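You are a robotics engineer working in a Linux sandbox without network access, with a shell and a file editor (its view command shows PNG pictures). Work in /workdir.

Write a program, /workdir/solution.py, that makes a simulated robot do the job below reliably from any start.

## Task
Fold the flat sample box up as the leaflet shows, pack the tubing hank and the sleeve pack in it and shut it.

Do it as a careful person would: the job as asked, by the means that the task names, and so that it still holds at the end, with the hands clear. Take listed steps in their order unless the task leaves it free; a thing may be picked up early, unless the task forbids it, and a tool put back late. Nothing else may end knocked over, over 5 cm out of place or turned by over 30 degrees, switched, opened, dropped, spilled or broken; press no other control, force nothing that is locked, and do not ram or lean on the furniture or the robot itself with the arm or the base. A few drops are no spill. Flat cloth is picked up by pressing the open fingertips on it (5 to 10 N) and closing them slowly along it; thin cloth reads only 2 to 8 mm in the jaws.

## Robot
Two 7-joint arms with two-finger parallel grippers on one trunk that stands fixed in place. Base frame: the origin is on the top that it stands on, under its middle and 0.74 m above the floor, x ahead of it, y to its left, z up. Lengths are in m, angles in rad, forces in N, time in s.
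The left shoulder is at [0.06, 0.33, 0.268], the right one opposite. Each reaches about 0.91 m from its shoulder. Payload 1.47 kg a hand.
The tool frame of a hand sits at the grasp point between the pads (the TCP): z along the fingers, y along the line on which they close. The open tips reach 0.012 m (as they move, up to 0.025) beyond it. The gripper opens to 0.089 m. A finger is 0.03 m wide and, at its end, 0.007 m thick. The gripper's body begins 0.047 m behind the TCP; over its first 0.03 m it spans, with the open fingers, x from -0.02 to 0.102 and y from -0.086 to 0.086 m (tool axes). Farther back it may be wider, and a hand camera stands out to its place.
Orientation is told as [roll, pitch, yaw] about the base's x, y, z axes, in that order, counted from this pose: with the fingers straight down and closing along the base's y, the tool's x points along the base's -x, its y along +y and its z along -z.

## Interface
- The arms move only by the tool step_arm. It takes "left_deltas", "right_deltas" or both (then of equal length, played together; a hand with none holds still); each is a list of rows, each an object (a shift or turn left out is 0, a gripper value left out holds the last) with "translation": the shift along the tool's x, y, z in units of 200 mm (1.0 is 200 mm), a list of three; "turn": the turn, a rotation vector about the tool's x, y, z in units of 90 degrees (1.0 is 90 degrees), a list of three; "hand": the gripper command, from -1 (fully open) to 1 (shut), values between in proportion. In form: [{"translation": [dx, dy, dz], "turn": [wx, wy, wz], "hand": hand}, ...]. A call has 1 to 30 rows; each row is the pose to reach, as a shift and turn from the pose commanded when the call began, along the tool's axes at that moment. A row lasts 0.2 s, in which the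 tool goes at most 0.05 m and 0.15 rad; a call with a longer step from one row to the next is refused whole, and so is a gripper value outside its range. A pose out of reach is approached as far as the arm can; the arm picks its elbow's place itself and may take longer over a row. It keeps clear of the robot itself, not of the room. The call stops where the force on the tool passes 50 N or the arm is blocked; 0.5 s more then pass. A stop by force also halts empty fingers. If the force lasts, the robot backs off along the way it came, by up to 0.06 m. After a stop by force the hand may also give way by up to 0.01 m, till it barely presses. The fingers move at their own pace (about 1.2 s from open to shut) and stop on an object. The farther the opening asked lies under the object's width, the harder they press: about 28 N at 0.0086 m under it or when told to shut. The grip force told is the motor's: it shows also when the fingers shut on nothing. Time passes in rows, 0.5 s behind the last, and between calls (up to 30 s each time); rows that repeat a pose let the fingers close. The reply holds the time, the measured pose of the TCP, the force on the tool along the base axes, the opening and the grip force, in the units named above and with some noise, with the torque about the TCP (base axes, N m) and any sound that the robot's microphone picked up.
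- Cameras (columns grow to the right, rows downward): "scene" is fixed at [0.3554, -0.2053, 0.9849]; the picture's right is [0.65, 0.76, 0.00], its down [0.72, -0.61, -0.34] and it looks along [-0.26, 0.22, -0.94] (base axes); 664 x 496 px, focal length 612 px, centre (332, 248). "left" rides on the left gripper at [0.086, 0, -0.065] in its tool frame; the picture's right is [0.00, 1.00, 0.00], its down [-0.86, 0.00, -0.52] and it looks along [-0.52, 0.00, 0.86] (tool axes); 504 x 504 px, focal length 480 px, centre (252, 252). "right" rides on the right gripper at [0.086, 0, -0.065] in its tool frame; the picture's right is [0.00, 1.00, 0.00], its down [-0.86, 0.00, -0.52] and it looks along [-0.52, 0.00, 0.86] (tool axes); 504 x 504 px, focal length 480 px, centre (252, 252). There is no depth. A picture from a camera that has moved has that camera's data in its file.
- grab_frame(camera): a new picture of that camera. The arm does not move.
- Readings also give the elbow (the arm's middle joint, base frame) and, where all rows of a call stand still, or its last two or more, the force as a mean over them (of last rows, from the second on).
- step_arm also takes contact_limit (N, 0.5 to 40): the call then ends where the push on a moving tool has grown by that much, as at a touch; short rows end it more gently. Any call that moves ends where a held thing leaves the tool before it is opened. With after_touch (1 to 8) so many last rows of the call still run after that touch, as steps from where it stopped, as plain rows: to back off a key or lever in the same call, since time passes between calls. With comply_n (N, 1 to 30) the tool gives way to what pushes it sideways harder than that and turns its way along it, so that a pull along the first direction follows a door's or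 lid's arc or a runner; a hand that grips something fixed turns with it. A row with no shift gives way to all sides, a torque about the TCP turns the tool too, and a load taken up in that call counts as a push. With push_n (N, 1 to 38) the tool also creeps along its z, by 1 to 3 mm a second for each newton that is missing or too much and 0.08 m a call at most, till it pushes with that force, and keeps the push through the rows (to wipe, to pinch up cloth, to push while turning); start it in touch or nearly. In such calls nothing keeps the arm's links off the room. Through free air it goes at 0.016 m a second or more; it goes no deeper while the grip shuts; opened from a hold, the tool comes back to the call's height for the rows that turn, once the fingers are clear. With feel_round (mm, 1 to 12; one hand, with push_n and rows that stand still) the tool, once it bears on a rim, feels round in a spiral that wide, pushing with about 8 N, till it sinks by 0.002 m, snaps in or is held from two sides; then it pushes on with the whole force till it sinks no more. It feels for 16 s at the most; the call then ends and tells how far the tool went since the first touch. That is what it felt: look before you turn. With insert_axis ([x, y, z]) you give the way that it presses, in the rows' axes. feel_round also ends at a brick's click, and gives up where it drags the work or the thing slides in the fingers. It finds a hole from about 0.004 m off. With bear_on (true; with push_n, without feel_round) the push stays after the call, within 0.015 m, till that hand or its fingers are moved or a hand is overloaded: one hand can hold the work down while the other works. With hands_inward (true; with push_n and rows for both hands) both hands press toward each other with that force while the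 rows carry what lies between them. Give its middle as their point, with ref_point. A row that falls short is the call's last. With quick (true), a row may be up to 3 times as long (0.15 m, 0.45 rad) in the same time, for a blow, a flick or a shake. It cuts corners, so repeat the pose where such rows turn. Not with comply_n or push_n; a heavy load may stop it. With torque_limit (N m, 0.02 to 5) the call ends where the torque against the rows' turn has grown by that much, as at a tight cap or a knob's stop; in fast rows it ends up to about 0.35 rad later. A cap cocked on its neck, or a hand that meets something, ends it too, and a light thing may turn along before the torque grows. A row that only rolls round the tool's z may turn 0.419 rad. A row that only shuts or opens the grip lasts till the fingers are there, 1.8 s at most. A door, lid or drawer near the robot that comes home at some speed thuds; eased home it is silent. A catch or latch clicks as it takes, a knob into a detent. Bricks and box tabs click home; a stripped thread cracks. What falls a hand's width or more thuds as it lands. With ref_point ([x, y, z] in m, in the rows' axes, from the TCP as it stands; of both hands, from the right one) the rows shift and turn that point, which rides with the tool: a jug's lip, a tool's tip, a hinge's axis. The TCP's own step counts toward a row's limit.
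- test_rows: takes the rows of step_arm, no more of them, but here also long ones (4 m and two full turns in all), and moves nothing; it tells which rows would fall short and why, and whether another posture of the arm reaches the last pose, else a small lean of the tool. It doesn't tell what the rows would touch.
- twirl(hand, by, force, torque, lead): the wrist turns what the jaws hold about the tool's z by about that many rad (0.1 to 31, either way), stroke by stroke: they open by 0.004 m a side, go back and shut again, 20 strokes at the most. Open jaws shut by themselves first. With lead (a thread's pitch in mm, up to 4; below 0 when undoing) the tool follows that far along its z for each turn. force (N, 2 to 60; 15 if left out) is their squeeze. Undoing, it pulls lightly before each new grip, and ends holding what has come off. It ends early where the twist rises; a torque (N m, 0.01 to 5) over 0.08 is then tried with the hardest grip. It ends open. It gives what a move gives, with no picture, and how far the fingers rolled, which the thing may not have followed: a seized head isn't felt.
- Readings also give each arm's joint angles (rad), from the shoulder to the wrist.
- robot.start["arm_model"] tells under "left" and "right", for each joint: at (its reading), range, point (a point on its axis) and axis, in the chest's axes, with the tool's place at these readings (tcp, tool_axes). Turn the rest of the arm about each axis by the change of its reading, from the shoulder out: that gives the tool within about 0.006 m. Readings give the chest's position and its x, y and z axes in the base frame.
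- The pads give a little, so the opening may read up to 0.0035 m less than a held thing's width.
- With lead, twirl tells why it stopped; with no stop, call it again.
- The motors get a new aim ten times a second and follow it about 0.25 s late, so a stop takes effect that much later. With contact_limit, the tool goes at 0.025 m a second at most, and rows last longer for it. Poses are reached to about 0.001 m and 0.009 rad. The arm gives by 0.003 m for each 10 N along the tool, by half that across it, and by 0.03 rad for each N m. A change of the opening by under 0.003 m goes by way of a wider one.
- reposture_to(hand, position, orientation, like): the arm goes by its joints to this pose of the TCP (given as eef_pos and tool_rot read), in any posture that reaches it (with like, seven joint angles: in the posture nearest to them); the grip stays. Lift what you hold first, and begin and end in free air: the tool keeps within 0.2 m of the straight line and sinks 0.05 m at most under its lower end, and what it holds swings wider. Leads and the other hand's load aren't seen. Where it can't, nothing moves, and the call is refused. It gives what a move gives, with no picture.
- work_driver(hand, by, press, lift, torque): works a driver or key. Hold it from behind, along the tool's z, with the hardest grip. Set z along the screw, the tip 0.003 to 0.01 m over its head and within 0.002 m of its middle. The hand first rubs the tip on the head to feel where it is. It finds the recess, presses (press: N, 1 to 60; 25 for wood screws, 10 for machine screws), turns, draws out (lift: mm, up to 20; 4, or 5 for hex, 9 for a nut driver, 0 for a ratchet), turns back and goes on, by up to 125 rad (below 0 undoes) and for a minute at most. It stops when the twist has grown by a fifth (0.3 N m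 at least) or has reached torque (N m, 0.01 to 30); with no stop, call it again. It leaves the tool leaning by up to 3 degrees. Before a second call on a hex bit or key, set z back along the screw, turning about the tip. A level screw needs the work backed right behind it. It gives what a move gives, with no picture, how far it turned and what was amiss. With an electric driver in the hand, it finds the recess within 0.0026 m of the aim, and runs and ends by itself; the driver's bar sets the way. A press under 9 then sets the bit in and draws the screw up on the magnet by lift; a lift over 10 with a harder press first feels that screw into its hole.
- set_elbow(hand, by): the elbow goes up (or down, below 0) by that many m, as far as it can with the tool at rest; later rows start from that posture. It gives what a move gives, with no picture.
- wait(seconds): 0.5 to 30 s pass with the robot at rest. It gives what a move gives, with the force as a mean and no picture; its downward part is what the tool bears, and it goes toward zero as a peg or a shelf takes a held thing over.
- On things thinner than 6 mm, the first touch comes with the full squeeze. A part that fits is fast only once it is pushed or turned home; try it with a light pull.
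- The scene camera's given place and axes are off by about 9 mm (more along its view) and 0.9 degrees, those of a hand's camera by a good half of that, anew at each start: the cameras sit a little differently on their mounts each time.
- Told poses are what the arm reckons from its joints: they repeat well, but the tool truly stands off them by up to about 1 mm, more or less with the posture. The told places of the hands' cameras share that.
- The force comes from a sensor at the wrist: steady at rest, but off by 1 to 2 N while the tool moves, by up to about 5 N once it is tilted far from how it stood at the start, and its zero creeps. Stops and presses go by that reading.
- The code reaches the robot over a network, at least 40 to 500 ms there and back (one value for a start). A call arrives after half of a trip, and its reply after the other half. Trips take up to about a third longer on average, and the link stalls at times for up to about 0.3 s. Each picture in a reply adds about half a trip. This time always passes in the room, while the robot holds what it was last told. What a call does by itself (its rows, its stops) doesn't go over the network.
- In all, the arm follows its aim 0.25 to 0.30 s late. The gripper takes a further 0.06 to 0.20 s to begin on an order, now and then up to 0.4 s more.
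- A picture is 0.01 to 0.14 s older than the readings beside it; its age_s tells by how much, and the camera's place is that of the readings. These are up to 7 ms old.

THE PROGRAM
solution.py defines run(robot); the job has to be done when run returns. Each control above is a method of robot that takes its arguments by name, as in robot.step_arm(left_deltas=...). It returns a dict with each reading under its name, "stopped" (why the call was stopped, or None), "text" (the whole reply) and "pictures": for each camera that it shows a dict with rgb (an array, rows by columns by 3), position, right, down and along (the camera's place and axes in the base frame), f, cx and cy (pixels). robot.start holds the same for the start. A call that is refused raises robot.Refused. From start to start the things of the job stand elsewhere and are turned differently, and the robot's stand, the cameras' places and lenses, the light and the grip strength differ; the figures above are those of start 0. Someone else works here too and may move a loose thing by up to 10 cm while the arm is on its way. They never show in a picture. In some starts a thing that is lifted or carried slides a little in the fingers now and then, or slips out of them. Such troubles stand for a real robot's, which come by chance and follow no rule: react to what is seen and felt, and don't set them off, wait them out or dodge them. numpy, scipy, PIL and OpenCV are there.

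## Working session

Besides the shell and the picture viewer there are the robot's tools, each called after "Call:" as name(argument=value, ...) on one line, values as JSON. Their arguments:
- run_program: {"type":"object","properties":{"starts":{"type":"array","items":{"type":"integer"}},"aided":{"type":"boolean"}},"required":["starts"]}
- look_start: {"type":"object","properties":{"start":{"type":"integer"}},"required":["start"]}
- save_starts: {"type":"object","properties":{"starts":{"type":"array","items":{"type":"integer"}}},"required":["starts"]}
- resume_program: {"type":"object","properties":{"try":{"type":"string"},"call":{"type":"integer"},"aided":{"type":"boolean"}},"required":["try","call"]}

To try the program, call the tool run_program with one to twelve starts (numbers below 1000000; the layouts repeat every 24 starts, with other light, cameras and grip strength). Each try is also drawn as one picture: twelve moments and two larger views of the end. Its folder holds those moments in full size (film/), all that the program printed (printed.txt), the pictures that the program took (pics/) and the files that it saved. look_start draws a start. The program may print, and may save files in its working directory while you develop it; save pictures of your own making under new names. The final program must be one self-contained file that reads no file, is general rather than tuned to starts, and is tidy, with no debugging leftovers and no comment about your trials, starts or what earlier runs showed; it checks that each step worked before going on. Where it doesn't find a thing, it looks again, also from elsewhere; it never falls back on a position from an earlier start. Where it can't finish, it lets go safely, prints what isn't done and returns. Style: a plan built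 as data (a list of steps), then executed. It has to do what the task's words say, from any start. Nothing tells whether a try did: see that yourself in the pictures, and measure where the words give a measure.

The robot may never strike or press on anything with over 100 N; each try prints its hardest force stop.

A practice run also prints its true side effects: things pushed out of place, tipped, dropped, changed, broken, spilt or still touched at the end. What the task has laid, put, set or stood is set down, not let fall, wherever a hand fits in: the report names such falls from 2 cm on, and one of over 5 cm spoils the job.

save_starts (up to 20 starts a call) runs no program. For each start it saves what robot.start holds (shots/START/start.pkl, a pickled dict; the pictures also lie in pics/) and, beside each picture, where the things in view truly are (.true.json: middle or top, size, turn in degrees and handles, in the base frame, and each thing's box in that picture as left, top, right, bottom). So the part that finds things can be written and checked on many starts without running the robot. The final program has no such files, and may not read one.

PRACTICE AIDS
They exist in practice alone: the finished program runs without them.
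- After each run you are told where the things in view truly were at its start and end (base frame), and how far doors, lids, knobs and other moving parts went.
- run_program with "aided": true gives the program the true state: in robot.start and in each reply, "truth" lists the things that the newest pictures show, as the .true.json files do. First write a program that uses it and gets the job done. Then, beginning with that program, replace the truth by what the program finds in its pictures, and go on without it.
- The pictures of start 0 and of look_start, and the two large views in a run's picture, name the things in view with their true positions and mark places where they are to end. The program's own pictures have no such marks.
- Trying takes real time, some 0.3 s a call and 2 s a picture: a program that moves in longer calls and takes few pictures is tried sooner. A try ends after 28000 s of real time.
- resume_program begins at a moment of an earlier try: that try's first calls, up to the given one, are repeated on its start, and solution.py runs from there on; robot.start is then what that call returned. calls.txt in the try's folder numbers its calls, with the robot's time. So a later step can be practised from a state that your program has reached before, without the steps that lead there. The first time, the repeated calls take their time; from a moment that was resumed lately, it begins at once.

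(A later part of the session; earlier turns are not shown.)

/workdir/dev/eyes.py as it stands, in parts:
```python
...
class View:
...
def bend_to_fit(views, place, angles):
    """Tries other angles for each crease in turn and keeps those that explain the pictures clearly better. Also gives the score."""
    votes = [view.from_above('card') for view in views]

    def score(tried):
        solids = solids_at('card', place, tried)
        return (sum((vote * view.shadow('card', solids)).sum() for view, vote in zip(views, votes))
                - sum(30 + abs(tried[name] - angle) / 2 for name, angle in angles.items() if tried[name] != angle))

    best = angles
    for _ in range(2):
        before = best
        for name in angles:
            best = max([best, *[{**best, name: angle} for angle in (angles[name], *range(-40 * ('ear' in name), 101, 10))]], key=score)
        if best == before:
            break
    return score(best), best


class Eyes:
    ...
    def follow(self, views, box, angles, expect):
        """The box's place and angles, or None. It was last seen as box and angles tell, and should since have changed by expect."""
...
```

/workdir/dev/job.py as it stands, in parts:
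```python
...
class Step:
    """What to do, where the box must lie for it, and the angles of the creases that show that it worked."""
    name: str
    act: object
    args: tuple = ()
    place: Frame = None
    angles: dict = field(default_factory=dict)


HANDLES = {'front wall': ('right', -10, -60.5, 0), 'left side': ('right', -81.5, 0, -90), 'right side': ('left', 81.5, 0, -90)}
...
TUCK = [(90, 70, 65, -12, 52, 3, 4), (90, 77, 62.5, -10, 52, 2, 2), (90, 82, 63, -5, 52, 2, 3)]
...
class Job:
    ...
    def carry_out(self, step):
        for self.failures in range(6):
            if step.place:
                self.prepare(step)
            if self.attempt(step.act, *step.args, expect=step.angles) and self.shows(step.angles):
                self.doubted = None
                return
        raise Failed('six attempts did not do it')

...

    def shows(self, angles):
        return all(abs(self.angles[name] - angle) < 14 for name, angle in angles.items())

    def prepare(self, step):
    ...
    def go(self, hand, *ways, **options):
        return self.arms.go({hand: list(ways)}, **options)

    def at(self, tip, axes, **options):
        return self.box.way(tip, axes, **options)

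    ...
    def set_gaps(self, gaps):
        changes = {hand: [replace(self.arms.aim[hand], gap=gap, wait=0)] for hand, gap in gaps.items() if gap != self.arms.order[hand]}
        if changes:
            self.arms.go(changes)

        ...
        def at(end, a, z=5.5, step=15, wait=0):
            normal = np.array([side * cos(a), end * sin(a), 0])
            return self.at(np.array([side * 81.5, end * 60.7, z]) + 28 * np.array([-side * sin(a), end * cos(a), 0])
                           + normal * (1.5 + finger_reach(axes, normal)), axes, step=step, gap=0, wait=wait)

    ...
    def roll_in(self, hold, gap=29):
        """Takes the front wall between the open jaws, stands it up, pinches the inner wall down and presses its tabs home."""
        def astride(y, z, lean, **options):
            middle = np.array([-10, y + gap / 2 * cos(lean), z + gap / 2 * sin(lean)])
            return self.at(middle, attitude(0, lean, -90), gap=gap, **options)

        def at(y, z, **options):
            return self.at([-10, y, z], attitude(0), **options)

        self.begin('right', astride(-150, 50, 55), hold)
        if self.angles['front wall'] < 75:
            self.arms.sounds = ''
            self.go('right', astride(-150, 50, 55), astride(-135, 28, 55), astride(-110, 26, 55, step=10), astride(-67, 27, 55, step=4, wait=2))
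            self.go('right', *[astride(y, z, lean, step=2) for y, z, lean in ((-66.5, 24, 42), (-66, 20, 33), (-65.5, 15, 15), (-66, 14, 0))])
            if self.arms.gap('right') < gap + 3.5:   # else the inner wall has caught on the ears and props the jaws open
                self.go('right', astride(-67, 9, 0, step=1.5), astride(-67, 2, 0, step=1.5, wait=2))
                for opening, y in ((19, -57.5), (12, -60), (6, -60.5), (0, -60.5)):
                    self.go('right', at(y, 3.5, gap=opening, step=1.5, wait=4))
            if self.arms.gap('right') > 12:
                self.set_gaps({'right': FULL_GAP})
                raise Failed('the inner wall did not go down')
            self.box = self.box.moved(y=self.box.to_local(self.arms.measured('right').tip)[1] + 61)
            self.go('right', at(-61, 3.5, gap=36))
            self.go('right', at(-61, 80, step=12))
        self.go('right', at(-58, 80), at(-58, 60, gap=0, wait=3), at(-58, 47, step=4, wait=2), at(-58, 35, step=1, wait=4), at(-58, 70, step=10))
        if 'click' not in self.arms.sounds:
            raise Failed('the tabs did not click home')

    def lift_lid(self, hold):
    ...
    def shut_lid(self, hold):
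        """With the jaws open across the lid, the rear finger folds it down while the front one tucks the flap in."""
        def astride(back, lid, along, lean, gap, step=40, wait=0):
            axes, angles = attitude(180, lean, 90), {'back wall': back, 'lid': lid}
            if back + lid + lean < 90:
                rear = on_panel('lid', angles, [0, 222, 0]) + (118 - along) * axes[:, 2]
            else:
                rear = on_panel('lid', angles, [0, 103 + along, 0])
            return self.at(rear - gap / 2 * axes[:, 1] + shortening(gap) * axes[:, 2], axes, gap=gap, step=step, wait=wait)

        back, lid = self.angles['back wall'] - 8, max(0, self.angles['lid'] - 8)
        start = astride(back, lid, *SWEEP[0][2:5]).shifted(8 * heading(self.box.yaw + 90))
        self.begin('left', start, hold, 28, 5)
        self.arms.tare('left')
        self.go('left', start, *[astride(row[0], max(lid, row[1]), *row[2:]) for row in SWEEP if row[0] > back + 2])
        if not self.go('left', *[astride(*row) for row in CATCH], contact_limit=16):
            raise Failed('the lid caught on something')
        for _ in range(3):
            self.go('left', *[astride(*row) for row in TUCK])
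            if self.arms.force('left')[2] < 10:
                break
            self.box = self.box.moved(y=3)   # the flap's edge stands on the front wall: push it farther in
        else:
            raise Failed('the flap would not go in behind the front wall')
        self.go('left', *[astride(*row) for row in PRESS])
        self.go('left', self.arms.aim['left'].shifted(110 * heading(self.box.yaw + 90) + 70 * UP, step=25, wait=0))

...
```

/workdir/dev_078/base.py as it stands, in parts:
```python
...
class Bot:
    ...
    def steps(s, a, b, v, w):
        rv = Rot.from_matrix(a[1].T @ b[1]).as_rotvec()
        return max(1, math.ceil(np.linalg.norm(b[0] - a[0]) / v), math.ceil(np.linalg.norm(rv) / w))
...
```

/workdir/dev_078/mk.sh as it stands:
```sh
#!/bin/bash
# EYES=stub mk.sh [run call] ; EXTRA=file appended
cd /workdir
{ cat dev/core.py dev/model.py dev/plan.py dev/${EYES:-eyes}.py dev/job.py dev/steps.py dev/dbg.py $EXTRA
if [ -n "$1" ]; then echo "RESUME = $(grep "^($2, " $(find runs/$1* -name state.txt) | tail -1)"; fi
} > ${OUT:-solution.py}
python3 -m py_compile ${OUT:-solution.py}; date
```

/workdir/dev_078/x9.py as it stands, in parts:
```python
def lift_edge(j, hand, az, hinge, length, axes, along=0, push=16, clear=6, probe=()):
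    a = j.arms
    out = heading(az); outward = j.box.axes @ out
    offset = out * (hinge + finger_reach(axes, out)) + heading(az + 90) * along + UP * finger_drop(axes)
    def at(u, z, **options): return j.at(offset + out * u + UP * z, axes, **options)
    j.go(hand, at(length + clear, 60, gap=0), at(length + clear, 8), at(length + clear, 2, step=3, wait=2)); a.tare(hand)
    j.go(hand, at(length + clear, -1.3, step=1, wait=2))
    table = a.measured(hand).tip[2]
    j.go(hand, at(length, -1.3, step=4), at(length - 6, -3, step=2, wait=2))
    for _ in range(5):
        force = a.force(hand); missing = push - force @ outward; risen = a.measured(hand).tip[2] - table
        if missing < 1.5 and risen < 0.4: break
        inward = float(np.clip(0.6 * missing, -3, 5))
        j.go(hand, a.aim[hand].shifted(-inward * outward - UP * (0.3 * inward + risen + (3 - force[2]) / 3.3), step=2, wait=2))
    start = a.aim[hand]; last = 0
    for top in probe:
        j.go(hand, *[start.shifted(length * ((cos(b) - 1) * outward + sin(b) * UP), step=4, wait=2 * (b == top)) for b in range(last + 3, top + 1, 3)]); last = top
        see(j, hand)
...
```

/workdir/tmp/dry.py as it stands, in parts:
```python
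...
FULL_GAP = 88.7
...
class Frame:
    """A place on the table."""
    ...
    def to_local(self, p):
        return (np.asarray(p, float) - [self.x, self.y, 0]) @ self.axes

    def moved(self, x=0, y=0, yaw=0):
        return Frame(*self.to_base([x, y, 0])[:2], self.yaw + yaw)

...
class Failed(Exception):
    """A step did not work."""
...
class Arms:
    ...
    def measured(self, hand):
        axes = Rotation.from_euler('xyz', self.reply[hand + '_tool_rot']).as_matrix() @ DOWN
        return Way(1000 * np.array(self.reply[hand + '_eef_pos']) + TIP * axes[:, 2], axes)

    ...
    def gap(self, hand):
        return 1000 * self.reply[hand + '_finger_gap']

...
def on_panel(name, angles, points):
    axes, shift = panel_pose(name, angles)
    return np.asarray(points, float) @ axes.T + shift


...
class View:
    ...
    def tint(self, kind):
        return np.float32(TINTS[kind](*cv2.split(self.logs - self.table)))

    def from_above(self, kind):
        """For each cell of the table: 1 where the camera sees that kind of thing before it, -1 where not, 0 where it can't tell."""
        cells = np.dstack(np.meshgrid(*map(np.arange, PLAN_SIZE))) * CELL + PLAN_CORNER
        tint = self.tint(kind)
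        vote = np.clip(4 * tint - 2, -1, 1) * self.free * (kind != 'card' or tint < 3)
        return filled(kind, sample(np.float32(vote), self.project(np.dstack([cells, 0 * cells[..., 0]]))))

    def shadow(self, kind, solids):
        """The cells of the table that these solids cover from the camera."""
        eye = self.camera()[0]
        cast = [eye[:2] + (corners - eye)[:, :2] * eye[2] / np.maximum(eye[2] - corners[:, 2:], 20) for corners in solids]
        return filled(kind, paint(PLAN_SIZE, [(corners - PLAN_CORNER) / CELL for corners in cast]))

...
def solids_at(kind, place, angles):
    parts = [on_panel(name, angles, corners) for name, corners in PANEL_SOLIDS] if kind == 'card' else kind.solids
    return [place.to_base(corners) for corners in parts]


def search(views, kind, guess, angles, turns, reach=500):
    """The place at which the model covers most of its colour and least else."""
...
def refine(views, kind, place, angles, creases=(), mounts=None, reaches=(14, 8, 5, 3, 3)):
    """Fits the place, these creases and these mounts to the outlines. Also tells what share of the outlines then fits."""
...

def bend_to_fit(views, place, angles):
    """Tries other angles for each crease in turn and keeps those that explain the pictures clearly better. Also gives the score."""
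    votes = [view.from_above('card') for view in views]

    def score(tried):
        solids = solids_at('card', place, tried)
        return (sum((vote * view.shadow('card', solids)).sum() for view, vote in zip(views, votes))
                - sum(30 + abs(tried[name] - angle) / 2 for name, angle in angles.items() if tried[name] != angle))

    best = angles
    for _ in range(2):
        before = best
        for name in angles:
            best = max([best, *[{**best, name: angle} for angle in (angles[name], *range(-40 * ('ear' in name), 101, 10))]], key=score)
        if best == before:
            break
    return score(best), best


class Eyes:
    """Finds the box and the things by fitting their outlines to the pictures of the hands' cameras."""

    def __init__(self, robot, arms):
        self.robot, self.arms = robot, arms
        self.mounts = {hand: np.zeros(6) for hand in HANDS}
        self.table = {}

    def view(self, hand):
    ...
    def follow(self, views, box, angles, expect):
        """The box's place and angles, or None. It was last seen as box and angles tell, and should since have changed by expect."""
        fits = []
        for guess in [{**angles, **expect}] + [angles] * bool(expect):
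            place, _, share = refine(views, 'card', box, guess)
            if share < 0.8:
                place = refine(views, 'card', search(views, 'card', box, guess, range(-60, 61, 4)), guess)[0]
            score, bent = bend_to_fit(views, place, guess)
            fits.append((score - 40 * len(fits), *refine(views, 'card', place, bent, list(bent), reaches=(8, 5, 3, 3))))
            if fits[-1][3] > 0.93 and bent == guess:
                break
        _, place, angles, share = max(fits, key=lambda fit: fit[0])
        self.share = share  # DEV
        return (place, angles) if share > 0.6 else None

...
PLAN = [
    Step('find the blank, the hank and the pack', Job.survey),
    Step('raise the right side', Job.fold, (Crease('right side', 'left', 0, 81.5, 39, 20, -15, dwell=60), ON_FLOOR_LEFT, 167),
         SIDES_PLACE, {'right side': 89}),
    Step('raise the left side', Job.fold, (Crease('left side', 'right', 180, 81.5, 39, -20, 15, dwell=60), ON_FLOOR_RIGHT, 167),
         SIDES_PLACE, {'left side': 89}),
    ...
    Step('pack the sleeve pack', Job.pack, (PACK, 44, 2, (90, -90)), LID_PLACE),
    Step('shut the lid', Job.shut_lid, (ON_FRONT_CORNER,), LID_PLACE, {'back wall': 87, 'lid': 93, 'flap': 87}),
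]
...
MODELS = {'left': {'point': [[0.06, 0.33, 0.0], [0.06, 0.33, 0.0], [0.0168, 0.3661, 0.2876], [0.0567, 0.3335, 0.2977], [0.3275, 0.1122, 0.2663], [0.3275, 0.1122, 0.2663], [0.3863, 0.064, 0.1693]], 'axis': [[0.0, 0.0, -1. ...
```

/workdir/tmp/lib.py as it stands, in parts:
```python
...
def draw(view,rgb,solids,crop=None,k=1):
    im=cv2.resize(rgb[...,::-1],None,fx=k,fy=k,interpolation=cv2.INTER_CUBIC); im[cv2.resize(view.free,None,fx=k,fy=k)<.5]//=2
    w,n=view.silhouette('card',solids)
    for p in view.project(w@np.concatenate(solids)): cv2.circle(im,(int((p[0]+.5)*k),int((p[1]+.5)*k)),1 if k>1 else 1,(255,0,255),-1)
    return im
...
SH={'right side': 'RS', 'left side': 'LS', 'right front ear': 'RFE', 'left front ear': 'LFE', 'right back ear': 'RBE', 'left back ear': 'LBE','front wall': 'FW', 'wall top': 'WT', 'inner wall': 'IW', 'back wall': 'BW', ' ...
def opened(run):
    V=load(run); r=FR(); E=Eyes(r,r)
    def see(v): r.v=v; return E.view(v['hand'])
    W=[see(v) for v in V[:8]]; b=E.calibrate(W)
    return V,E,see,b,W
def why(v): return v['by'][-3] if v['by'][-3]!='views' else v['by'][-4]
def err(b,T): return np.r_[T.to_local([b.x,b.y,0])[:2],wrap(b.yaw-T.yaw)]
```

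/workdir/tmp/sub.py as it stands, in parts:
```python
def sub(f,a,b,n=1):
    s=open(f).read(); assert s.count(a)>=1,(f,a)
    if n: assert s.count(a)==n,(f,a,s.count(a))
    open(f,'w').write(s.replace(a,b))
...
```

```bash
cd /workdir && cat tmp/sub.py && cat dev/dbg.py && cat > tmp/e30.py <<'P'
exec(open('tmp/sub.py').read())
sub(J, """            self.go('right', *[astride(y, z, lean, step=2) for y, z, lean in ((-66.5, 24, 42), (-66, 20, 33), (-65.5, 15, 15), (-66, 14, 0))])
            if self.arms.gap('right') < gap + 3.5:   # else the inner wall has caught on the ears and props the jaws open
                self.go('right', astride(-67, 9, 0, step=1.5), astride(-67, 2, 0, step=1.5, wait=2))
                for opening, y in ((19, -57.5), (12, -60), (6, -60.5), (0, -60.5)):
                    self.go('right', at(y, 3.5, gap=opening, step=1.5, wait=4))
            if self.arms.gap('right') > 12:
                self.set_gaps({'right': FULL_GAP})
                raise Failed('the inner wall did not go down')
            self.box = self.box.moved(y=self.box.to_local(self.arms.measured('right').tip)[1] + 61)
            self.go('right', at(-61, 3.5, gap=36))
            self.go('right', at(-61, 80, step=12))
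""", """            self.go('right', *[astride(y, z, lean, step=2) for y, z, lean in ((-66.5, 24, 42), (-66, 20, 33), (-65.5, 15, 15), (-66, 14, 0))])
        else:
            self.go('right', astride(-73, 70, 0), astride(-73, 25, 0, step=8), astride(-68, 14, 0, step=3))
        if self.arms.gap('right') < gap + 3.5:   # else the inner wall has caught on the ears and props the jaws open
            self.go('right', astride(-67, 9, 0, step=1.5), astride(-67, 2, 0, step=1.5, wait=2))
            for opening, y in ((19, -57.5), (12, -60), *[(6, -60.5), (0, -60.5)] * 3):
                if self.arms.order['right'] != 0 or self.arms.gap('right') > 12:
                    self.go('right', at(y, 3.5, gap=opening, step=1.5, wait=4))
        if self.arms.gap('right') > 12:
            self.set_gaps({'right': FULL_GAP})
            raise Failed('the inner wall did not go down')
        self.box = self.box.moved(y=self.box.to_local(self.arms.measured('right').tip)[1] + 61)
        self.go('right', at(-61, 3.5, gap=36))
        self.go('right', at(-61, 80, step=12))
""")
sub(J, "        for _ in range(3):\n            self.go('left', *[astride(*row) for row in TUCK])", "        for _ in range(5):\n            self.go('left', *[astride(*row) for row in TUCK])")
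sub(J, """    def shows(self, angles):
        return all(abs(self.angles[name] - angle) < 14 for name, angle in angles.items())
""", """    def shows(self, step):
        rim = on_panel('lid', self.angles, [0, 221, 0])[2]
        return rim < step.lid_under and all(abs(self.angles[name] - angle) < 14 for name, angle in step.angles.items())
""")
sub(J, "and self.shows(step.angles):", "and self.shows(step):")
sub(J, '''    """What to do, where the box must lie for it, and the angles of the creases that show that it worked."""''', '''    """What to do and where the box must lie for it. The creases' angles and the height of the lid's rim show that it worked."""''')
sub(J, "    angles: dict = field(default_factory=dict)\n", "    angles: dict = field(default_factory=dict)\n    lid_under: float = math.inf\n")
sub(S, "{'back wall': 87, 'lid': 93, 'flap': 87}),", "{'back wall': 87, 'lid': 93, 'flap': 87}, lid_under=50),")
P
python3 tmp/e30.py && grep -h "SEE\|seen" runs/079_start0/log.txt | tail -2 && grep -h " SEE " runs/07[89]_*/log.txt | grep "LID=9" | cut -c1-60,150-420 | head -30
```

```text
def sub(f,a,b,n=1):
    s=open(f).read(); assert s.count(a)>=1,(f,a)
    if n: assert s.count(a)==n,(f,a,s.count(a))
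    open(f,'w').write(s.replace(a,b))
J,S,E,PL,C,M='dev/job.py','dev/steps.py','dev/eyes.py','dev/plan.py','dev/core.py','dev/model.py'


# ---- DEV
import pickle, traceback
np.set_printoptions(precision=1, suppress=True)
LOG = open('log.txt', 'w')
def log(*a):
    print(*a, file=LOG, flush=True)
    if a[0] == 'ACT': keep()
SHORT = {'right side': 'RS', 'left side': 'LS', 'right front ear': 'RFE', 'left front ear': 'LFE', 'right back ear': 'RBE', 'left back ear': 'LBE',
         'front wall': 'FW', 'wall top': 'WT', 'inner wall': 'IW', 'back wall': 'BW', 'lid': 'LID', 'flap': 'FLAP', 'right wing': 'RW', 'left wing': 'LW'}
STATE = open('state.txt', 'w'); VIEWS = open('views.txt', 'w')
class D: n = 0; job = None; first = 0; step = 0; box = None; tilt = 0; angles = {}; things = {}; pics = 0
def DBG(arms, hands, q=False):
    f = D.job.box or Frame(); r = arms.reply
    s = f"#{D.n} {r['time']:.0f}s"
    for h in hands:
        m = arms.measured(h)
        s += f" | {h[0]} {f.to_local(m.tip)} e{(m.tip - arms.aim[h].tip) @ f.axes} F{arms.force(h) @ f.axes} g{arms.gap(h):.1f}"
        if abs(r[h + "_joint angles"][0]) > 2.4 or r[h + "_joint angles"][5] < 0: s += ' q' + str(np.round(np.degrees(r[h + '_joint angles'])).astype(int))
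    extra = [l[:230] for l in r['text'].split('\n') if not l.startswith(('left_', 'right_', 'chest', 'time', 'stops so', 'left joints', 'right joints'))]
    log(s.replace('  ', ' ').replace('  ', ' ').replace('[ ', '['), *extra)
def tup(f): return f and (float(f.x), float(f.y), float(f.yaw))
def keep():
    j = D.job
    print(repr((D.n, D.step, tup(j.box), {k: float(v) for k, v in j.angles.items()}, {t.name: tup(f) for t, f in j.things.items()}, [t.name for t in j.packed],
                {h: (np.array(v).tolist(), np.array(j.eyes.table.get(h, 0)).tolist()) for h, v in getattr(j.eyes, 'mounts', {}).items()})), file=STATE, flush=True)
def note_truth(truth):
    for t in truth:
        n = t['name'].replace('flat sample box ', '').replace('lid flap', 'flap').replace('lid wing', 'wing')
        if n in SHORT: D.angles[n] = t['now']
        if n == 'flat sample box': D.box = Frame(1000 * t['centre'][0], 1000 * t['centre'][1], t['yaw']); D.tilt = t['tilt']
        if n in ('tubing hank', 'sleeve pack'): D.things[n] = (*[round(1000 * v) for v in t['centre']], t['yaw'], t['tilt'])
def true_state(box):
    if D.box is None: return ''
    return ' '.join(f'{SHORT[k]}={v:.0f}' for k, v in sorted(D.angles.items()) if abs(v) > 1) + f' box={box.to_local([D.box.x, D.box.y, 0])[:2]} {wrap(D.box.yaw - box.yaw):.1f} t{D.tilt}'
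def shoot(robot, arms, hand): return robot.grab_frame(camera=hand)
class Counting:
    def __init__(self, robot): self._r = robot; self.start = robot.start; self.Refused = robot.Refused
    def __getattr__(self, name):
        def call(**k):
            D.n += 1; r = getattr(self._r, name)(**k)
            if name == 'grab_frame':
                note_truth(r.get('truth', [])); a = D.job.arms; j = D.job; D.pics += 1
                print(repr(dict(n=D.n, pic=D.pics, hand=k['camera'], step=D.step, by=[f.name for f in traceback.extract_stack()][-6:-1], box=tup(D.box), tilt=D.tilt, angles=D.angles, things=D.things,
                                belief=(tup(j.box), {k: round(float(v), 1) for k, v in j.angles.items()}),
                                hands={h: (a.measured(h).tip.round(2).tolist(), a.measured(h).axes.round(5).tolist(), round(a.gap(h), 1)) for h in HANDS})), file=VIEWS, flush=True)
            return r
        return call
_run, _Job = run, Job
if hasattr(Eyes, 'top_line'):
    _follow, _find, _confirms = Eyes.follow, Eyes.find, Eyes.confirms
    def follow(self, views, box, angles, expect):
        r = _follow(self, views, box, angles, expect)
        if not r: log(f'#{D.n} NOTE not seen', round(self.share, 2)); return r
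        est = ' '.join(f'{SHORT[k]}={v:.0f}' for k, v in sorted(r[1].items()) if abs(v) > 5)
        if D.box: log(f'#{D.n} SEE', true_state(box)); log('   EST', est.lower(), f'err {r[0].to_local([D.box.x, D.box.y, 0])[:2]} {wrap(D.box.yaw - r[0].yaw):.1f} share {self.share:.2f}')
        else: log(f'#{D.n} SEE', est, f'box={box.to_local([r[0].x, r[0].y, 0])[:2]} {wrap(r[0].yaw - box.yaw):.1f} t0'); log(f'   EST share {self.share:.2f}')
        return r
    def find(self, views, thing, last=None):
        r = _find(self, views, thing, last)
        if traceback.extract_stack()[-2].name != 'note_things' or (r and (not last or not r.near(last, 8))): log('   FIND', thing.name, r and np.array(tup(r)), D.things.get(thing.name), self.stats if not r else '')
        return r
    def confirms(self, *a):
        r = _confirms(self, *a)
        if not r or self.wrong[0] < 0.6: log('   CONFIRM', r, *self.wrong)
        return r
    Eyes.follow, Eyes.find, Eyes.confirms = follow, find, confirms
RESUME = None
def run(robot):
    global Job
    note_truth(robot.start.get('truth', []))
    robot = Counting(robot)
    if RESUME:
        D.n, D.first, box, angles, things, packed, mounts = RESUME; robot.start = robot.wait(seconds=0.5); by = {t.name: t for t in THINGS}
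        job = _Job(robot); job.box = Frame(*box); job.angles = angles; job.things = {by[k]: Frame(*v) for k, v in things.items()}; job.packed = {by[k] for k in packed}
        if mounts: job.eyes.mounts = {h: np.array(v[0]) for h, v in mounts.items()}; job.eyes.table = {h: np.float32(v[1]) for h, v in mounts.items()}
        init = _Job.__init__; _Job.__init__ = lambda self, r: (self.__dict__.update(job.__dict__), setattr(D, 'job', self), None)[-1]
    try: _run(robot); robot.wait(seconds=20)
    except Exception as e: log('NOTE CRASH', repr(e)[:100], [(f.name, f.lineno) for f in traceback.extract_tb(e.__traceback__)][1:][-4:])
MODELS = {'left': {'point': [[0.06, 0.33, 0.0], [0.06, 0.33, 0.0], [0.0168, 0.3661, 0.2876], [0.0567, 0.3335, 0.2977], [0.3275, 0.1122, 0.2663], [0.3275, 0.1122, 0.2663], [0.3863, 0.064, 0.1693]], 'axis': [[0.0, 0.0, -1.0], [0.6409, 0.7676, 0.0], [0.1476, -0.1232, -0.9814], [0.6327, 0.7744, -0.0021], [-0.7366, 0.6027, 0.307], [0.6331, 0.774, -0.0004], [-0.0002, 0.0007, 1.0]], 'at': [0.69569, -0.19338, -0.01082, 2.07624, -0.00175, 1.25821, -2.45585]}, 'right': {'point': [[0.06, -0.33, 0.0], [0.06, -0.33, 0.0], [0.0391, -0.2806, 0.2881], [0.0887, -0.2966, 0.2944], [0.4092, -0.4172, 0.2166], [0.4092, -0.4172, 0.2166], [0.4795, -0.4465, 0.1196]], 'axis': [[0.0, 0.0, 1.0], [0.9209, 0.3897, 0.0], [-0.0713, 0.1684, 0.9831], [0.3194, 0.9376, -0.1375], [0.8338, -0.347, -0.4293], [0.384, 0.9233, -0.0006], [0.0009, -0.001, -1.0]], 'at': [-1.17042, -0.18396, 0.8505, 2.14117, 0.15219, 1.12574, 2.74924]}}
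#514 SEE BW=50 FLAP=59 FW=89 IW=91 LBE=88 LFE=90 LS=90 LW=94 LID=46 RBE=89 RFE=90 RS=92 RW=92 WT=88 box=[ 0.7 -0. ] -0.2 t0
#534 SEE BW=87 FLAP=85 FW=89 IW=91 LBE=88 LFE=90 LS=90 LW=90 LID=94 RBE=89 RFE=90 RS=92 RW=91 WT=88 box=[-2.2 -2.1] -0.2 t0
#614 SEE BW=87 FLAP=85 FW=89 IW=94 LBE=89 LFE=90 LS=88 LW=93
#470 SEE BW=87 FLAP=84 FW=89 IW=96 LBE=89 LFE=90 LS=88 LW=94
#524 SEE BW=87 FLAP=84 FW=89 IW=95 LBE=89 LFE=90 LS=88 LW=94
#479 SEE BW=87 FLAP=85 FW=89 IW=95 LBE=89 LFE=90 LS=88 LW=94
#457 SEE BW=87 FLAP=84 FW=89 IW=95 LBE=89 LFE=90 LS=88 LW=92
#534 SEE BW=87 FLAP=85 FW=89 IW=91 LBE=88 LFE=90 LS=90 LW=90
#534 SEE BW=87 FLAP=85 FW=89 IW=95 LBE=88 LFE=90 LS=90 LW=92
#577 SEE BW=87 FLAP=85 FW=89 IW=90 LBE=89 LFE=90 LS=90 LW=94
#500 SEE BW=87 FLAP=85 FW=89 IW=88 LBE=89 LFE=90 LS=90 LW=93
#462 SEE BW=87 FLAP=85 FW=89 IW=91 LBE=90 LFE=90 LS=90 LW=94
#479 SEE BW=87 FLAP=85 FW=89 IW=90 LBE=89 LFE=90 LS=91 LW=93
```

```bash
cd /workdir && grep -h "EST" runs/07[89]_*/log.txt runs/08*/log.txt | grep -E "lid=(8|9|10)[0-9] " | sed -E 's/.*(bw=[0-9]+) (flap=[0-9]+).*(lid=[0-9]+).*share/\1 \2 \3/' | tr '\n' ';'
cat > dev/final.sh <<'P'
#!/bin/bash
# builds the tidy single file
cd /workdir
cat dev/head.py dev/core.py dev/model.py dev/plan.py dev/eyes.py dev/job.py dev/steps.py | grep -v '# DEV' | sed "s/robot.start.get('arm_model') or MODELS/robot.start['arm_model']/" > ${OUT:-solution.py}
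python3 -m py_compile ${OUT:-solution.py}; python3 -m pyflakes ${OUT:-solution.py} 2>/dev/null; wc -l ${OUT:-solution.py}; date
P
cat > dev/head.py <<'P'
"""Folds the flat sample box, packs the tubing hank and the sleeve pack in it and shuts it.

PLAN, at the end, lists the steps. After each the hands' cameras check the box against a model of its
panels, and a step that has not worked is done again.
"""
P
OUT=tmp/final.py bash dev/final.sh; OUT=tmp/dry.py bash dev/mk.sh; python3 dev/fake.py 9 2>&1 | tail -3; bash dev/mk.sh
```

```text
bw=87 flap=87 lid=93 1.00;bw=86 flap=87 lid=90 1.00;bw=84 flap=87 lid=91 1.00;bw=87 flap=87 lid=92 0.96;bw=87 flap=87 lid=92 1.00;bw=11 flap=37 lid=84 0.65;bw=85 flap=87 lid=93 0.98;bw=6 flap=49 lid=89 0.62;bw=13 flap=26 lid=87 0.63;bw=19 flap=12 lid=84 0.64;bw=22 flap=9 lid=82 0.68;bw=84 flap=87 lid=95 0.98;bw=7 flap=45 lid=84 0.64;bw=86 flap=87 lid=92 1.00;bw=86 flap=87 lid=93 1.00;bw=85 flap=87 lid=91 1.00;   EST flap=40 fw=82 iw=20 lbe=93 lfe=90 ls=93 lw=50 lid=89 rbe=93 rfe=89 rs=88 rw=92 err [-0.3 -0.3] -0.5 share 0.65;   EST flap=38 fw=100 iw=10 lbe=93 lfe=90 ls=93 lw=50 lid=87 rbe=94 rfe=89 rs=89 rw=92 err [-0.5  0. ] -0.1 share 0.62;   EST flap=37 fw=100 iw=10 lbe=93 lfe=90 ls=92 lw=50 lid=87 rbe=94 rfe=88 rs=89 rw=92 err [-0.5 -0. ] -0.1 share 0.62;bw=85 flap=87 lid=91 1.00;1327 tmp/final.py
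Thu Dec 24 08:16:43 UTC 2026
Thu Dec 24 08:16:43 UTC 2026
  pack sleeve pack             leeway 40 left [255. 305.   5.] hands 96 leaflet 999
  shut_lid                     leeway 52 left [208. -96.  54.] hands 13 leaflet 999
  sim 669 pics 83 cpu 1
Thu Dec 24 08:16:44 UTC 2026
```

```bash
cd /workdir && cat tmp/lib.py tmp/v6.py | head -70; grep -l "bw=11 flap=37\|lid=8[0-9] .*share 0.6" runs/07[89]_*/log.txt runs/08*/log.txt; grep -n "NOTE not seen" runs/07[89]_*/log.txt runs/08*/log.txt | head
```

```text
import sys,time; sys.path.insert(0,'/workdir/tmp'); from data import *
for f in ('core','model','plan','eyes'): exec(compile(open(f'/workdir/dev/{f}.py').read(),f,'exec'))
np.set_printoptions(precision=1,suppress=True,linewidth=200)
def balls(v):
    B=[hand_balls(Way(np.array(t),np.array(a)),g) for t,a,g in v['hands'].values()]; return np.concatenate([b[0] for b in B]),np.concatenate([b[1] for b in B])
def draw(view,rgb,solids,crop=None,k=1):
    im=cv2.resize(rgb[...,::-1],None,fx=k,fy=k,interpolation=cv2.INTER_CUBIC); im[cv2.resize(view.free,None,fx=k,fy=k)<.5]//=2
    w,n=view.silhouette('card',solids)
    for p in view.project(w@np.concatenate(solids)): cv2.circle(im,(int((p[0]+.5)*k),int((p[1]+.5)*k)),1 if k>1 else 1,(255,0,255),-1)
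    return im
def log(*a): pass
class FR:
    def grab_frame(s,camera): return {'pictures':{camera:pic(s.v)}}
    def measured(s,h): t,a,g=s.v['hands'][h]; return Way(np.array(t),np.array(a))
    def gap(s,h): return s.v['hands'][h][2]
SH={'right side': 'RS', 'left side': 'LS', 'right front ear': 'RFE', 'left front ear': 'LFE', 'right back ear': 'RBE', 'left back ear': 'LBE','front wall': 'FW', 'wall top': 'WT', 'inner wall': 'IW', 'back wall': 'BW', 'lid': 'LID', 'flap': 'FLAP', 'right wing': 'RW', 'left wing': 'LW'}
def opened(run):
    V=load(run); r=FR(); E=Eyes(r,r)
    def see(v): r.v=v; return E.view(v['hand'])
    W=[see(v) for v in V[:8]]; b=E.calibrate(W)
    return V,E,see,b,W
def why(v): return v['by'][-3] if v['by'][-3]!='views' else v['by'][-4]
def err(b,T): return np.r_[T.to_local([b.x,b.y,0])[:2],wrap(b.yaw-T.yaw)]
exec(open('/workdir/tmp/lib.py').read())
EXP={1:{'right side':87},2:{'left side':87},3:{'right front ear':90,'right back ear':90},4:{'left front ear':90,'left back ear':90},5:{'front wall':41,'wall top':52},6:{'front wall':89,'wall top':84,'inner wall':95},7:{'left wing':89},8:{'flap':66},9:{'right wing':89},10:{'back wall':38}}
for s in sys.argv[1:]:
    V,E,see,b,W=opened(f'074_start{s}'); A={n:0 for n in PANELS if n!='floor'}; print('START',s); act=None
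    for i,v in enumerate(V):
        if i<8: continue
        if why(v)=='approach':
            act=v['by'][-4]; ok=E.confirms(see(v),b,A)
            if E.wrong[0]<.7 or E.wrong[1]>3: print('    confirm',i,ok,E.wrong)
        if why(v)=='look' and v['hand']=='right':
            t=time.time(); moved=act in('drag_blank','slide_box'); ex={} if moved or act is None else EXP.get(v['step'],{})
            r=E.follow([see(V[i-1]),see(v)],Frame(*v['belief'][0]) if moved else b,A,ex); act=None
            if not r: print(i,'NONE',E.share); continue
            b,A=r; print(i,v['step'],err(b,Frame(*v['box'])),round(E.share,2),' '.join(f"{SH[n]}{A[n]:.0f}/{v['angles'].get(n,0):.0f}" for n in A if abs(A[n]-v['angles'].get(n,0))>3.5),f'{time.time()-t:.0f}s')
runs/079_start0/log.txt
runs/079_start1/log.txt
runs/079_start17/log.txt
runs/079_start4/log.txt
runs/079_start0/log.txt:471:#481 NOTE not seen 0.47
runs/079_start0/log.txt:491:#499 NOTE not seen 0.52
runs/079_start0/log.txt:507:#511 NOTE not seen 0.57
```

```bash
cd /workdir && cat > tmp/e31.py <<'P'
exec(open('tmp/sub.py').read())
sub(E, '''    """Tries other angles for each crease in turn and keeps those that explain the pictures clearly better. Also gives the score."""''',
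 '''    """Tries other angles for the creases, in pairs and one by one, and keeps those that explain the pictures clearly better."""''')
sub(E, """        before = best
        for name in angles:
""", """        before = best
        for pair in (('back wall', 'lid'), ('front wall', 'wall top')):
            best = max([best, *[{**best, **dict(zip(pair, both))} for both in itertools.product(range(0, 91, 15), repeat=2)]], key=score)
        for name in angles:
""")
sub(S, "lid_under=50", "lid_under=58")
P
cp dev/eyes.py tmp/eyes_before.py; cat > tmp/v9.py <<'P'
exec(open('/workdir/tmp/lib.py').read())
if sys.argv[1]=='old': exec(open('/workdir/tmp/eyes_before.py').read())
EXP={1:{'right side':89},2:{'left side':89},3:{'right front ear':90,'right back ear':90},4:{'left front ear':90,'left back ear':90},5:{'front wall':52,'wall top':38},6:{'front wall':89,'wall top':84,'inner wall':95},7:{'left wing':92},8:{'flap':57},9:{'right wing':92},10:{'back wall':22},11:{'back wall':38},14:{'back wall': 87, 'lid': 93, 'flap': 87}}
steps=eval(sys.argv[2])
for s in sys.argv[3:]:
    V,E,see,b,W=opened(f'079_start{s}'); print('START',s); A=None
    for i,v in enumerate(V):
        if i<8 or v['step'] not in steps: continue
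        if why(v)=='look' and v['hand']=='right' and why(V[i-2])!='look':
            t=time.time(); A=A if A and v['step']==14 else {k:float(x) for k,x in v['belief'][1].items()}
            r=E.follow([see(V[i-1]),see(v)],Frame(*v['belief'][0]),A,EXP.get(v['step'],{}))
            if not r: print(i,'NONE',round(E.share,2)); continue
            b,A=r; print(i,v['step'],err(b,Frame(*v['box'])),round(E.share,2),' '.join(f"{SH[n]}{A[n]:.0f}/{v['angles'].get(n,0):.0f}" for n in A if abs(A[n]-v['angles'].get(n,0))>5),f'{time.time()-t:.0f}s')
P
python3 tmp/e31.py; (python3 tmp/v9.py new "[14]" 0 1 > tmp/o1.txt & python3 tmp/v9.py new "[14]" 17 4 > tmp/o2.txt & python3 tmp/v9.py new "[5,6,10,11]" 18 2 > tmp/o3.txt & python3 tmp/v9.py old "[5,6,10,11]" 18 2 > tmp/o4.txt; wait); cat tmp/o1.txt tmp/o2.txt; paste tmp/o3.txt tmp/o4.txt
```

```text
START 0
102 14 [-0.3  1.3 -0.1] 0.79 WT100/88 BW62/51 LID36/46 FLAP82/59 LW104/94 11s
106 14 [0.1 0.7 0.1] 0.99 WT100/88 LBE94/88 8s
110 14 [0.6 0.2 0.1] 1.0 WT100/88 LBE95/88 9s
START 1
98 14 [ 0.9 -0.6 -0.5] 1.0  9s
101 14 [ 1.1 -0.9 -0.6] 1.0 FLAP54/60 8s
106 14 [ 1.3 -0.4  0.1] 0.99 FLAP52/60 7s
START 17
110 14 [-0.4  2.6 -0.2] 0.9 WT83/90 IW95/89 BW61/51 LID35/44 FLAP80/61 LS96/90 LW108/94 9s
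113 14 [ 0.4 11.1  0. ] 0.9 FW61/89 WT79/88 BW61/49 LID35/43 FLAP76/61 LW100/94 10s
116 14 [ 0.6 11.7 -0. ] 0.9 FW60/89 WT78/88 IW96/90 BW61/49 LID35/43 FLAP75/61 10s
121 14 [ 1.  16.1  0. ] 0.85 FW62/89 WT51/88 BW48/29 LID42/52 FLAP91/64 LW92/86 8s
127 14 [1.4 3.6 0.1] 0.93 FW78/89 WT61/87 FLAP70/64 8s
START 4
103 14 [-1.   2.3  0.3] 0.92 WT83/89 BW66/51 LID31/45 FLAP84/58 LS97/90 9s
106 14 [ 1.   9.5 -0.2] 0.92 FW63/89 WT81/88 BW61/50 LID37/45 FLAP72/58 7s
109 14 [ 1.2 10.  -0.1] 0.92 FW61/89 WT79/88 BW61/50 LID38/45 FLAP70/58 6s
114 14 [ 1.6 10.2 -0.2] 0.87 FW61/89 WT77/87 BW35/21 LID46/52 FLAP116/64 LBE93/86 LW93/88 4s
START 18	START 18
50 5 [-0.9 -0.4 -0.1] 0.97  7s	50 5 [-0.9 -0.4 -0.1] 0.97  6s
54 5 [-0.3  0.4 -0.1] 1.0  3s	54 5 [-0.3  0.4 -0.1] 1.0  3s
58 6 [-1.4  0.1 -0.2] 0.98 WT69/54 IW3/21 8s	58 6 [-1.3 -0.3 -0.2] 0.94 WT83/54 IW96/21 7s
62 6 [-0.9  0.9 -0.1] 0.99 WT83/71 IW95/104 1s	62 6 [-0.9  0.9 -0.1] 0.99 WT83/71 IW95/104 2s
66 6 [-0.4  0.2 -0.1] 0.94 WT82/56 IW95/58 9s	66 6 [-0.4  0.2 -0.1] 0.94 WT82/56 IW95/58 6s
70 6 [-0.7  1.3 -0.1] 0.99 WT83/91 IW95/88 RBE94/89 2s	70 6 [-0.7  1.3 -0.1] 0.99 WT83/91 IW95/88 RBE94/89 2s
89 10 [-0.3 -0.4  0.1] 1.0 WT83/89 IW95/90 RBE94/89 LBE94/89 2s	89 10 [-0.3 -0.4  0.1] 1.0 WT83/89 IW95/90 RBE94/89 LBE94/89 2s
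93 11 [-0.3 -0.3  0.1] 0.99 WT83/89 IW95/90 LBE95/89 8s	93 11 [-0.2 -0.3  0.1] 1.0 WT83/89 IW95/90 LBE95/89 6s
START 2	START 2
41 5 [ 0.5 -1.3 -0.2] 0.98  6s	41 5 [ 0.5 -1.3 -0.2] 0.98  6s
45 5 [ 0.  -0.5 -0.3] 0.98  6s	45 5 [ 0.  -0.5 -0.3] 0.98  6s
49 5 [ 0.6 -0.9 -0.4] 1.0  2s	49 5 [ 0.6 -0.9 -0.4] 1.0  2s
53 6 [ 0.2 -0.2 -0.4] 0.98 WT79/55 IW-4/22 7s	53 6 [ 0.3 -0.5 -0.4] 0.96 WT77/55 IW97/22 7s
57 6 [ 0.1 -1.  -0.3] 0.98 WT83/93 IW95/86 1s	57 6 [ 0.1 -1.  -0.3] 0.98 WT83/93 IW95/86 1s
76 10 [ 0.  -1.6 -0.2] 0.99 WT83/91 IW95/88 3s	76 10 [ 0.  -1.6 -0.2] 0.99 WT83/91 IW95/88 5s
80 11 [ 0.1 -1.6 -0.2] 0.97 WT82/91 IW95/88 FLAP49/58 5s	80 11 [ 0.1 -1.3 -0.3] 0.98 WT83/91 IW95/88 FLAP53/58 LW99/94 5s
```

```bash
cd /workdir && cat > tmp/v10.py <<'P'
exec(open('/workdir/tmp/lib.py').read())
V,E,see,b,W=opened('079_start4'); ims=[]
for i in (105,106):
    v=V[i]; view=see(v); im=draw(view,pic(v)['rgb'],solids_at('card',Frame(*v['box']),v['angles']))
    t=np.uint8(np.clip(view.tint('card')*128,0,255)); ims.append(np.vstack([im,cv2.cvtColor(t,cv2.COLOR_GRAY2BGR)]))
cv2.imwrite('tmp/a.png',np.hstack(ims))
P
python3 tmp/v10.py
```

```text
(no output)
```

View /workdir/tmp/a.png

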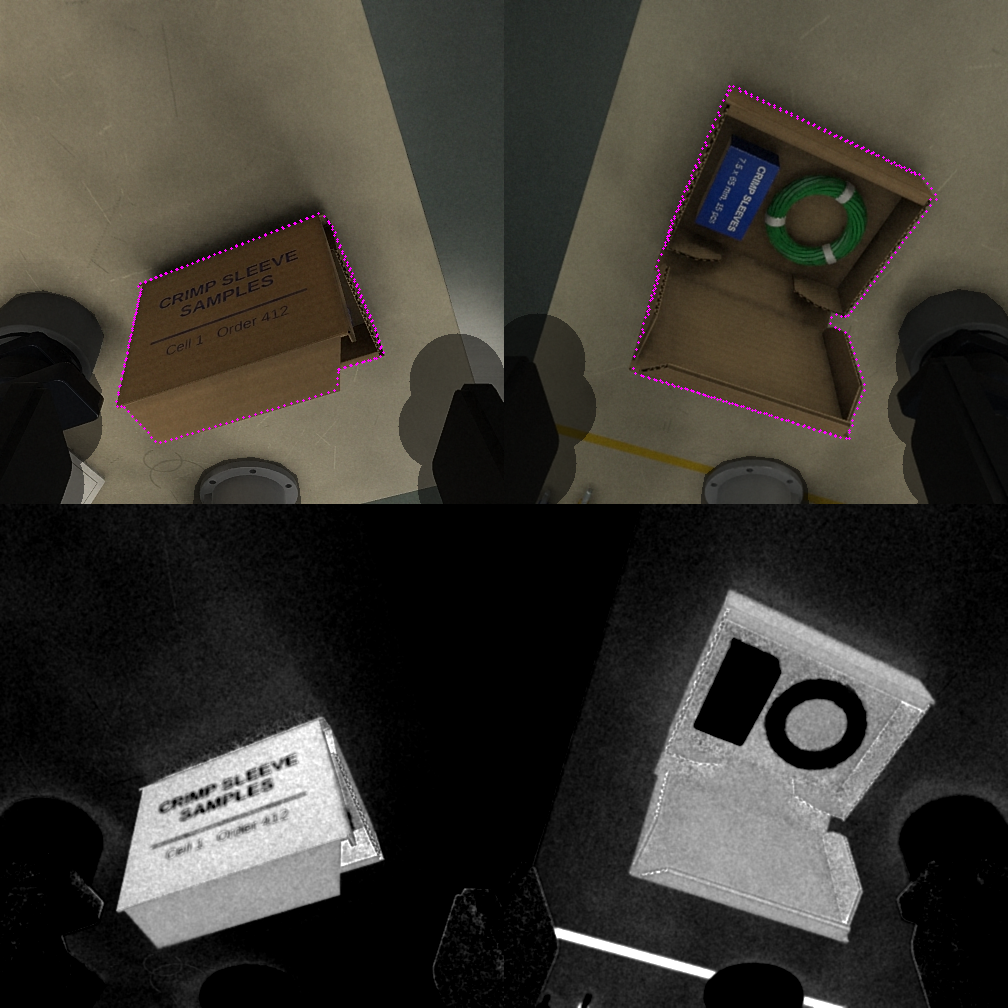

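```bash
cd /workdir && cat > tmp/e32.py <<'P'
exec(open('tmp/sub.py').read())
s=open(E).read()
a=s.index('def bend_to_fit'); b=s.index('class Eyes:')
s=s[:a]+'''def bend_to_fit(views, place, angles):
    """Tries other angles for the creases, in pairs and one by one, keeps those that explain the pictures clearly better
    and refines the fit. Gives its score, place, angles and share."""
    votes = [view.from_above('card') for view in views]

    def cover(place, tried):
        solids = solids_at('card', place, tried)
        return sum((vote * view.shadow('card', solids)).sum() for view, vote in zip(views, votes))

    def cost(tried):
        return sum(30 + abs(tried[name] - angle) / 2 for name, angle in angles.items() if tried[name] != angle)

    choices = [[dict(zip(pair, both)) for both in itertools.product(range(0, 91, 15), repeat=2)]
               for pair in (('back wall', 'lid'), ('front wall', 'wall top'))]
    choices += [[{name: a} for a in (angle, *range(-40 * ('ear' in name), 101, 10))] for name, angle in angles.items()]
    best = angles
    for _ in range(2):
        before = best
        for changes in choices:
            best = max([best, *[{**best, **change} for change in changes]], key=lambda tried: cover(place, tried) - cost(tried))
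        if best == before:
            break
    place, bent, share = refine(views, 'card', place, best, list(best), reaches=(8, 5, 3, 3))
    return cover(place, bent) - cost(best), place, bent, share


'''+s[b:]
open(E,'w').write(s)
sub(E,"""        for guess in [{**angles, **expect}] + [angles] * bool(expect):
            place, _, share = refine(views, 'card', box, guess)
            if share < 0.8:
                place = refine(views, 'card', search(views, 'card', box, guess, range(-60, 61, 4)), guess)[0]
            score, bent = bend_to_fit(views, place, guess)
            fits.append((score - 40 * len(fits), *refine(views, 'card', place, bent, list(bent), reaches=(8, 5, 3, 3))))
            if fits[-1][3] > 0.93 and bent == guess:
                break
""","""        for rank, guess in enumerate([{**angles, **expect}] + [angles] * bool(expect)):
            place, _, share = refine(views, 'card', box, guess)
            for place in [place] if share > 0.8 else [box, refine(views, 'card', search(views, 'card', box, guess, range(-60, 61, 4)), guess)[0]]:
                score, *fit = bend_to_fit(views, place, guess)
                fits.append((score - 40 * rank, *fit))
            if share > 0.93 and all(abs(fits[-1][2][name] - angle) < 10 for name, angle in guess.items()):
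                break
""")
P
python3 tmp/e32.py; (python3 tmp/v9.py new "[14]" 0 1 > tmp/o1.txt & python3 tmp/v9.py new "[14]" 17 4 > tmp/o2.txt & python3 tmp/v9.py new "[5,6,10,11]" 18 2 > tmp/o3.txt & python3 tmp/v9.py new "[1,2,3,4,5,6,7,8,9]" 3 > tmp/o4.txt; wait); cat tmp/o1.txt tmp/o2.txt tmp/o3.txt tmp/o4.txt
```

```text
START 0
102 14 [-0.3  1.3 -0.1] 0.79 WT100/88 BW62/51 LID36/46 FLAP82/59 LW104/94 13s
106 14 [0.1 0.7 0.1] 0.99 WT100/88 LBE94/88 14s
110 14 [0.6 0.2 0.1] 1.0 WT100/88 LBE95/88 10s
START 1
98 14 [ 0.9 -0.6 -0.5] 1.0  15s
101 14 [ 1.1 -0.9 -0.6] 1.0 FLAP54/60 10s
106 14 [ 1.3 -0.4  0.1] 0.99 FLAP52/60 10s
START 17
110 14 [ 1.4 29.9  0. ] 0.7 FW33/89 WT83/90 IW10/89 BW87/51 LID15/44 FLAP77/61 16s
113 14 [-0.2  1.4 -0. ] 0.98 WT81/88 IW8/90 15s
116 14 [ 0.1  1.2 -0. ] 0.99 WT79/88 IW6/90 FLAP56/61 8s
121 14 [0.5 0.6 0. ] 0.98 WT76/88 IW5/90 FLAP57/64 15s
127 14 [0.8 1.2 0.1] 0.99 WT78/87 IW6/92 FLAP58/64 14s
START 4
103 14 [-1.   2.3  0.3] 0.92 WT83/89 BW66/51 LID31/45 FLAP84/58 LS97/90 9s
106 14 [ 0.5  0.5 -0.2] 1.0 WT82/88 7s
109 14 [ 0.8  0.3 -0.2] 1.0 WT82/88 4s
114 14 [-0.1  1.1 -0.2] 0.97 WT82/87 FLAP86/64 LBE94/86 LW93/88 6s
START 18
50 5 [-0.9 -0.4 -0.1] 0.97  10s
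54 5 [-0.3  0.4 -0.1] 1.0  2s
58 6 [-1.4  0.1 -0.2] 0.98 WT69/54 IW3/21 10s
62 6 [-0.9  0.9 -0.1] 0.99 WT83/71 IW95/104 3s
66 6 [-0.5  0.2 -0.1] 0.94 WT82/56 IW95/58 16s
70 6 [-0.7  1.3 -0.1] 0.99 WT83/91 IW95/88 RBE94/89 2s
89 10 [-0.3 -0.4  0.1] 1.0 WT83/89 IW95/90 RBE94/89 LBE94/89 2s
93 11 [-0.1 -0.1  0.1] 1.0 WT98/89 LBE95/89 10s
START 2
41 5 [ 0.5 -1.3 -0.2] 0.98  8s
45 5 [ 0.  -0.5 -0.3] 0.98  8s
49 5 [ 0.6 -0.9 -0.4] 1.0  1s
53 6 [ 0.3 -0.5 -0.4] 0.96 WT77/55 IW97/22 6s
57 6 [ 0.1 -1.  -0.3] 0.98 WT83/93 IW95/86 2s
76 10 [ 0.  -1.6 -0.2] 0.99 WT83/91 IW95/88 5s
80 11 [ 0.1 -1.4 -0.2] 0.97 WT82/91 IW95/88 FLAP51/58 7s
START 3
16 1 [ 0.  -0.8 -0.5] 0.97  8s
19 1 [ 0.3 -0.6 -0. ] 0.98  8s
23 1 [ 0.2 -1.4 -0.2] 0.99  10s
27 2 [ 0.2 -0.7 -0.1] 0.97  10s
31 3 [ 0.3 -1.6 -0.2] 0.99  3s
35 4 [ 0.5 -1.3  0.1] 0.98  2s
38 5 [ 0.3 -0.9  0.1] 1.0  9s
42 5 [-0.2 -0.4 -0.1] 0.99  10s
46 5 [ 0.3 -0.3 -0.2] 0.99  2s
50 6 [ 0.1  0.6 -0.3] 1.0 WT83/89 IW95/90 2s
53 7 [-0.3  0.6 -0.5] 1.0  7s
57 7 [-0.3  0.3 -0.4] 1.0  2s
61 8 [ 0.6 -0.  -0.4] 0.99  2s
65 9 [-0.1  0.4 -0.3] 1.0  2s
```

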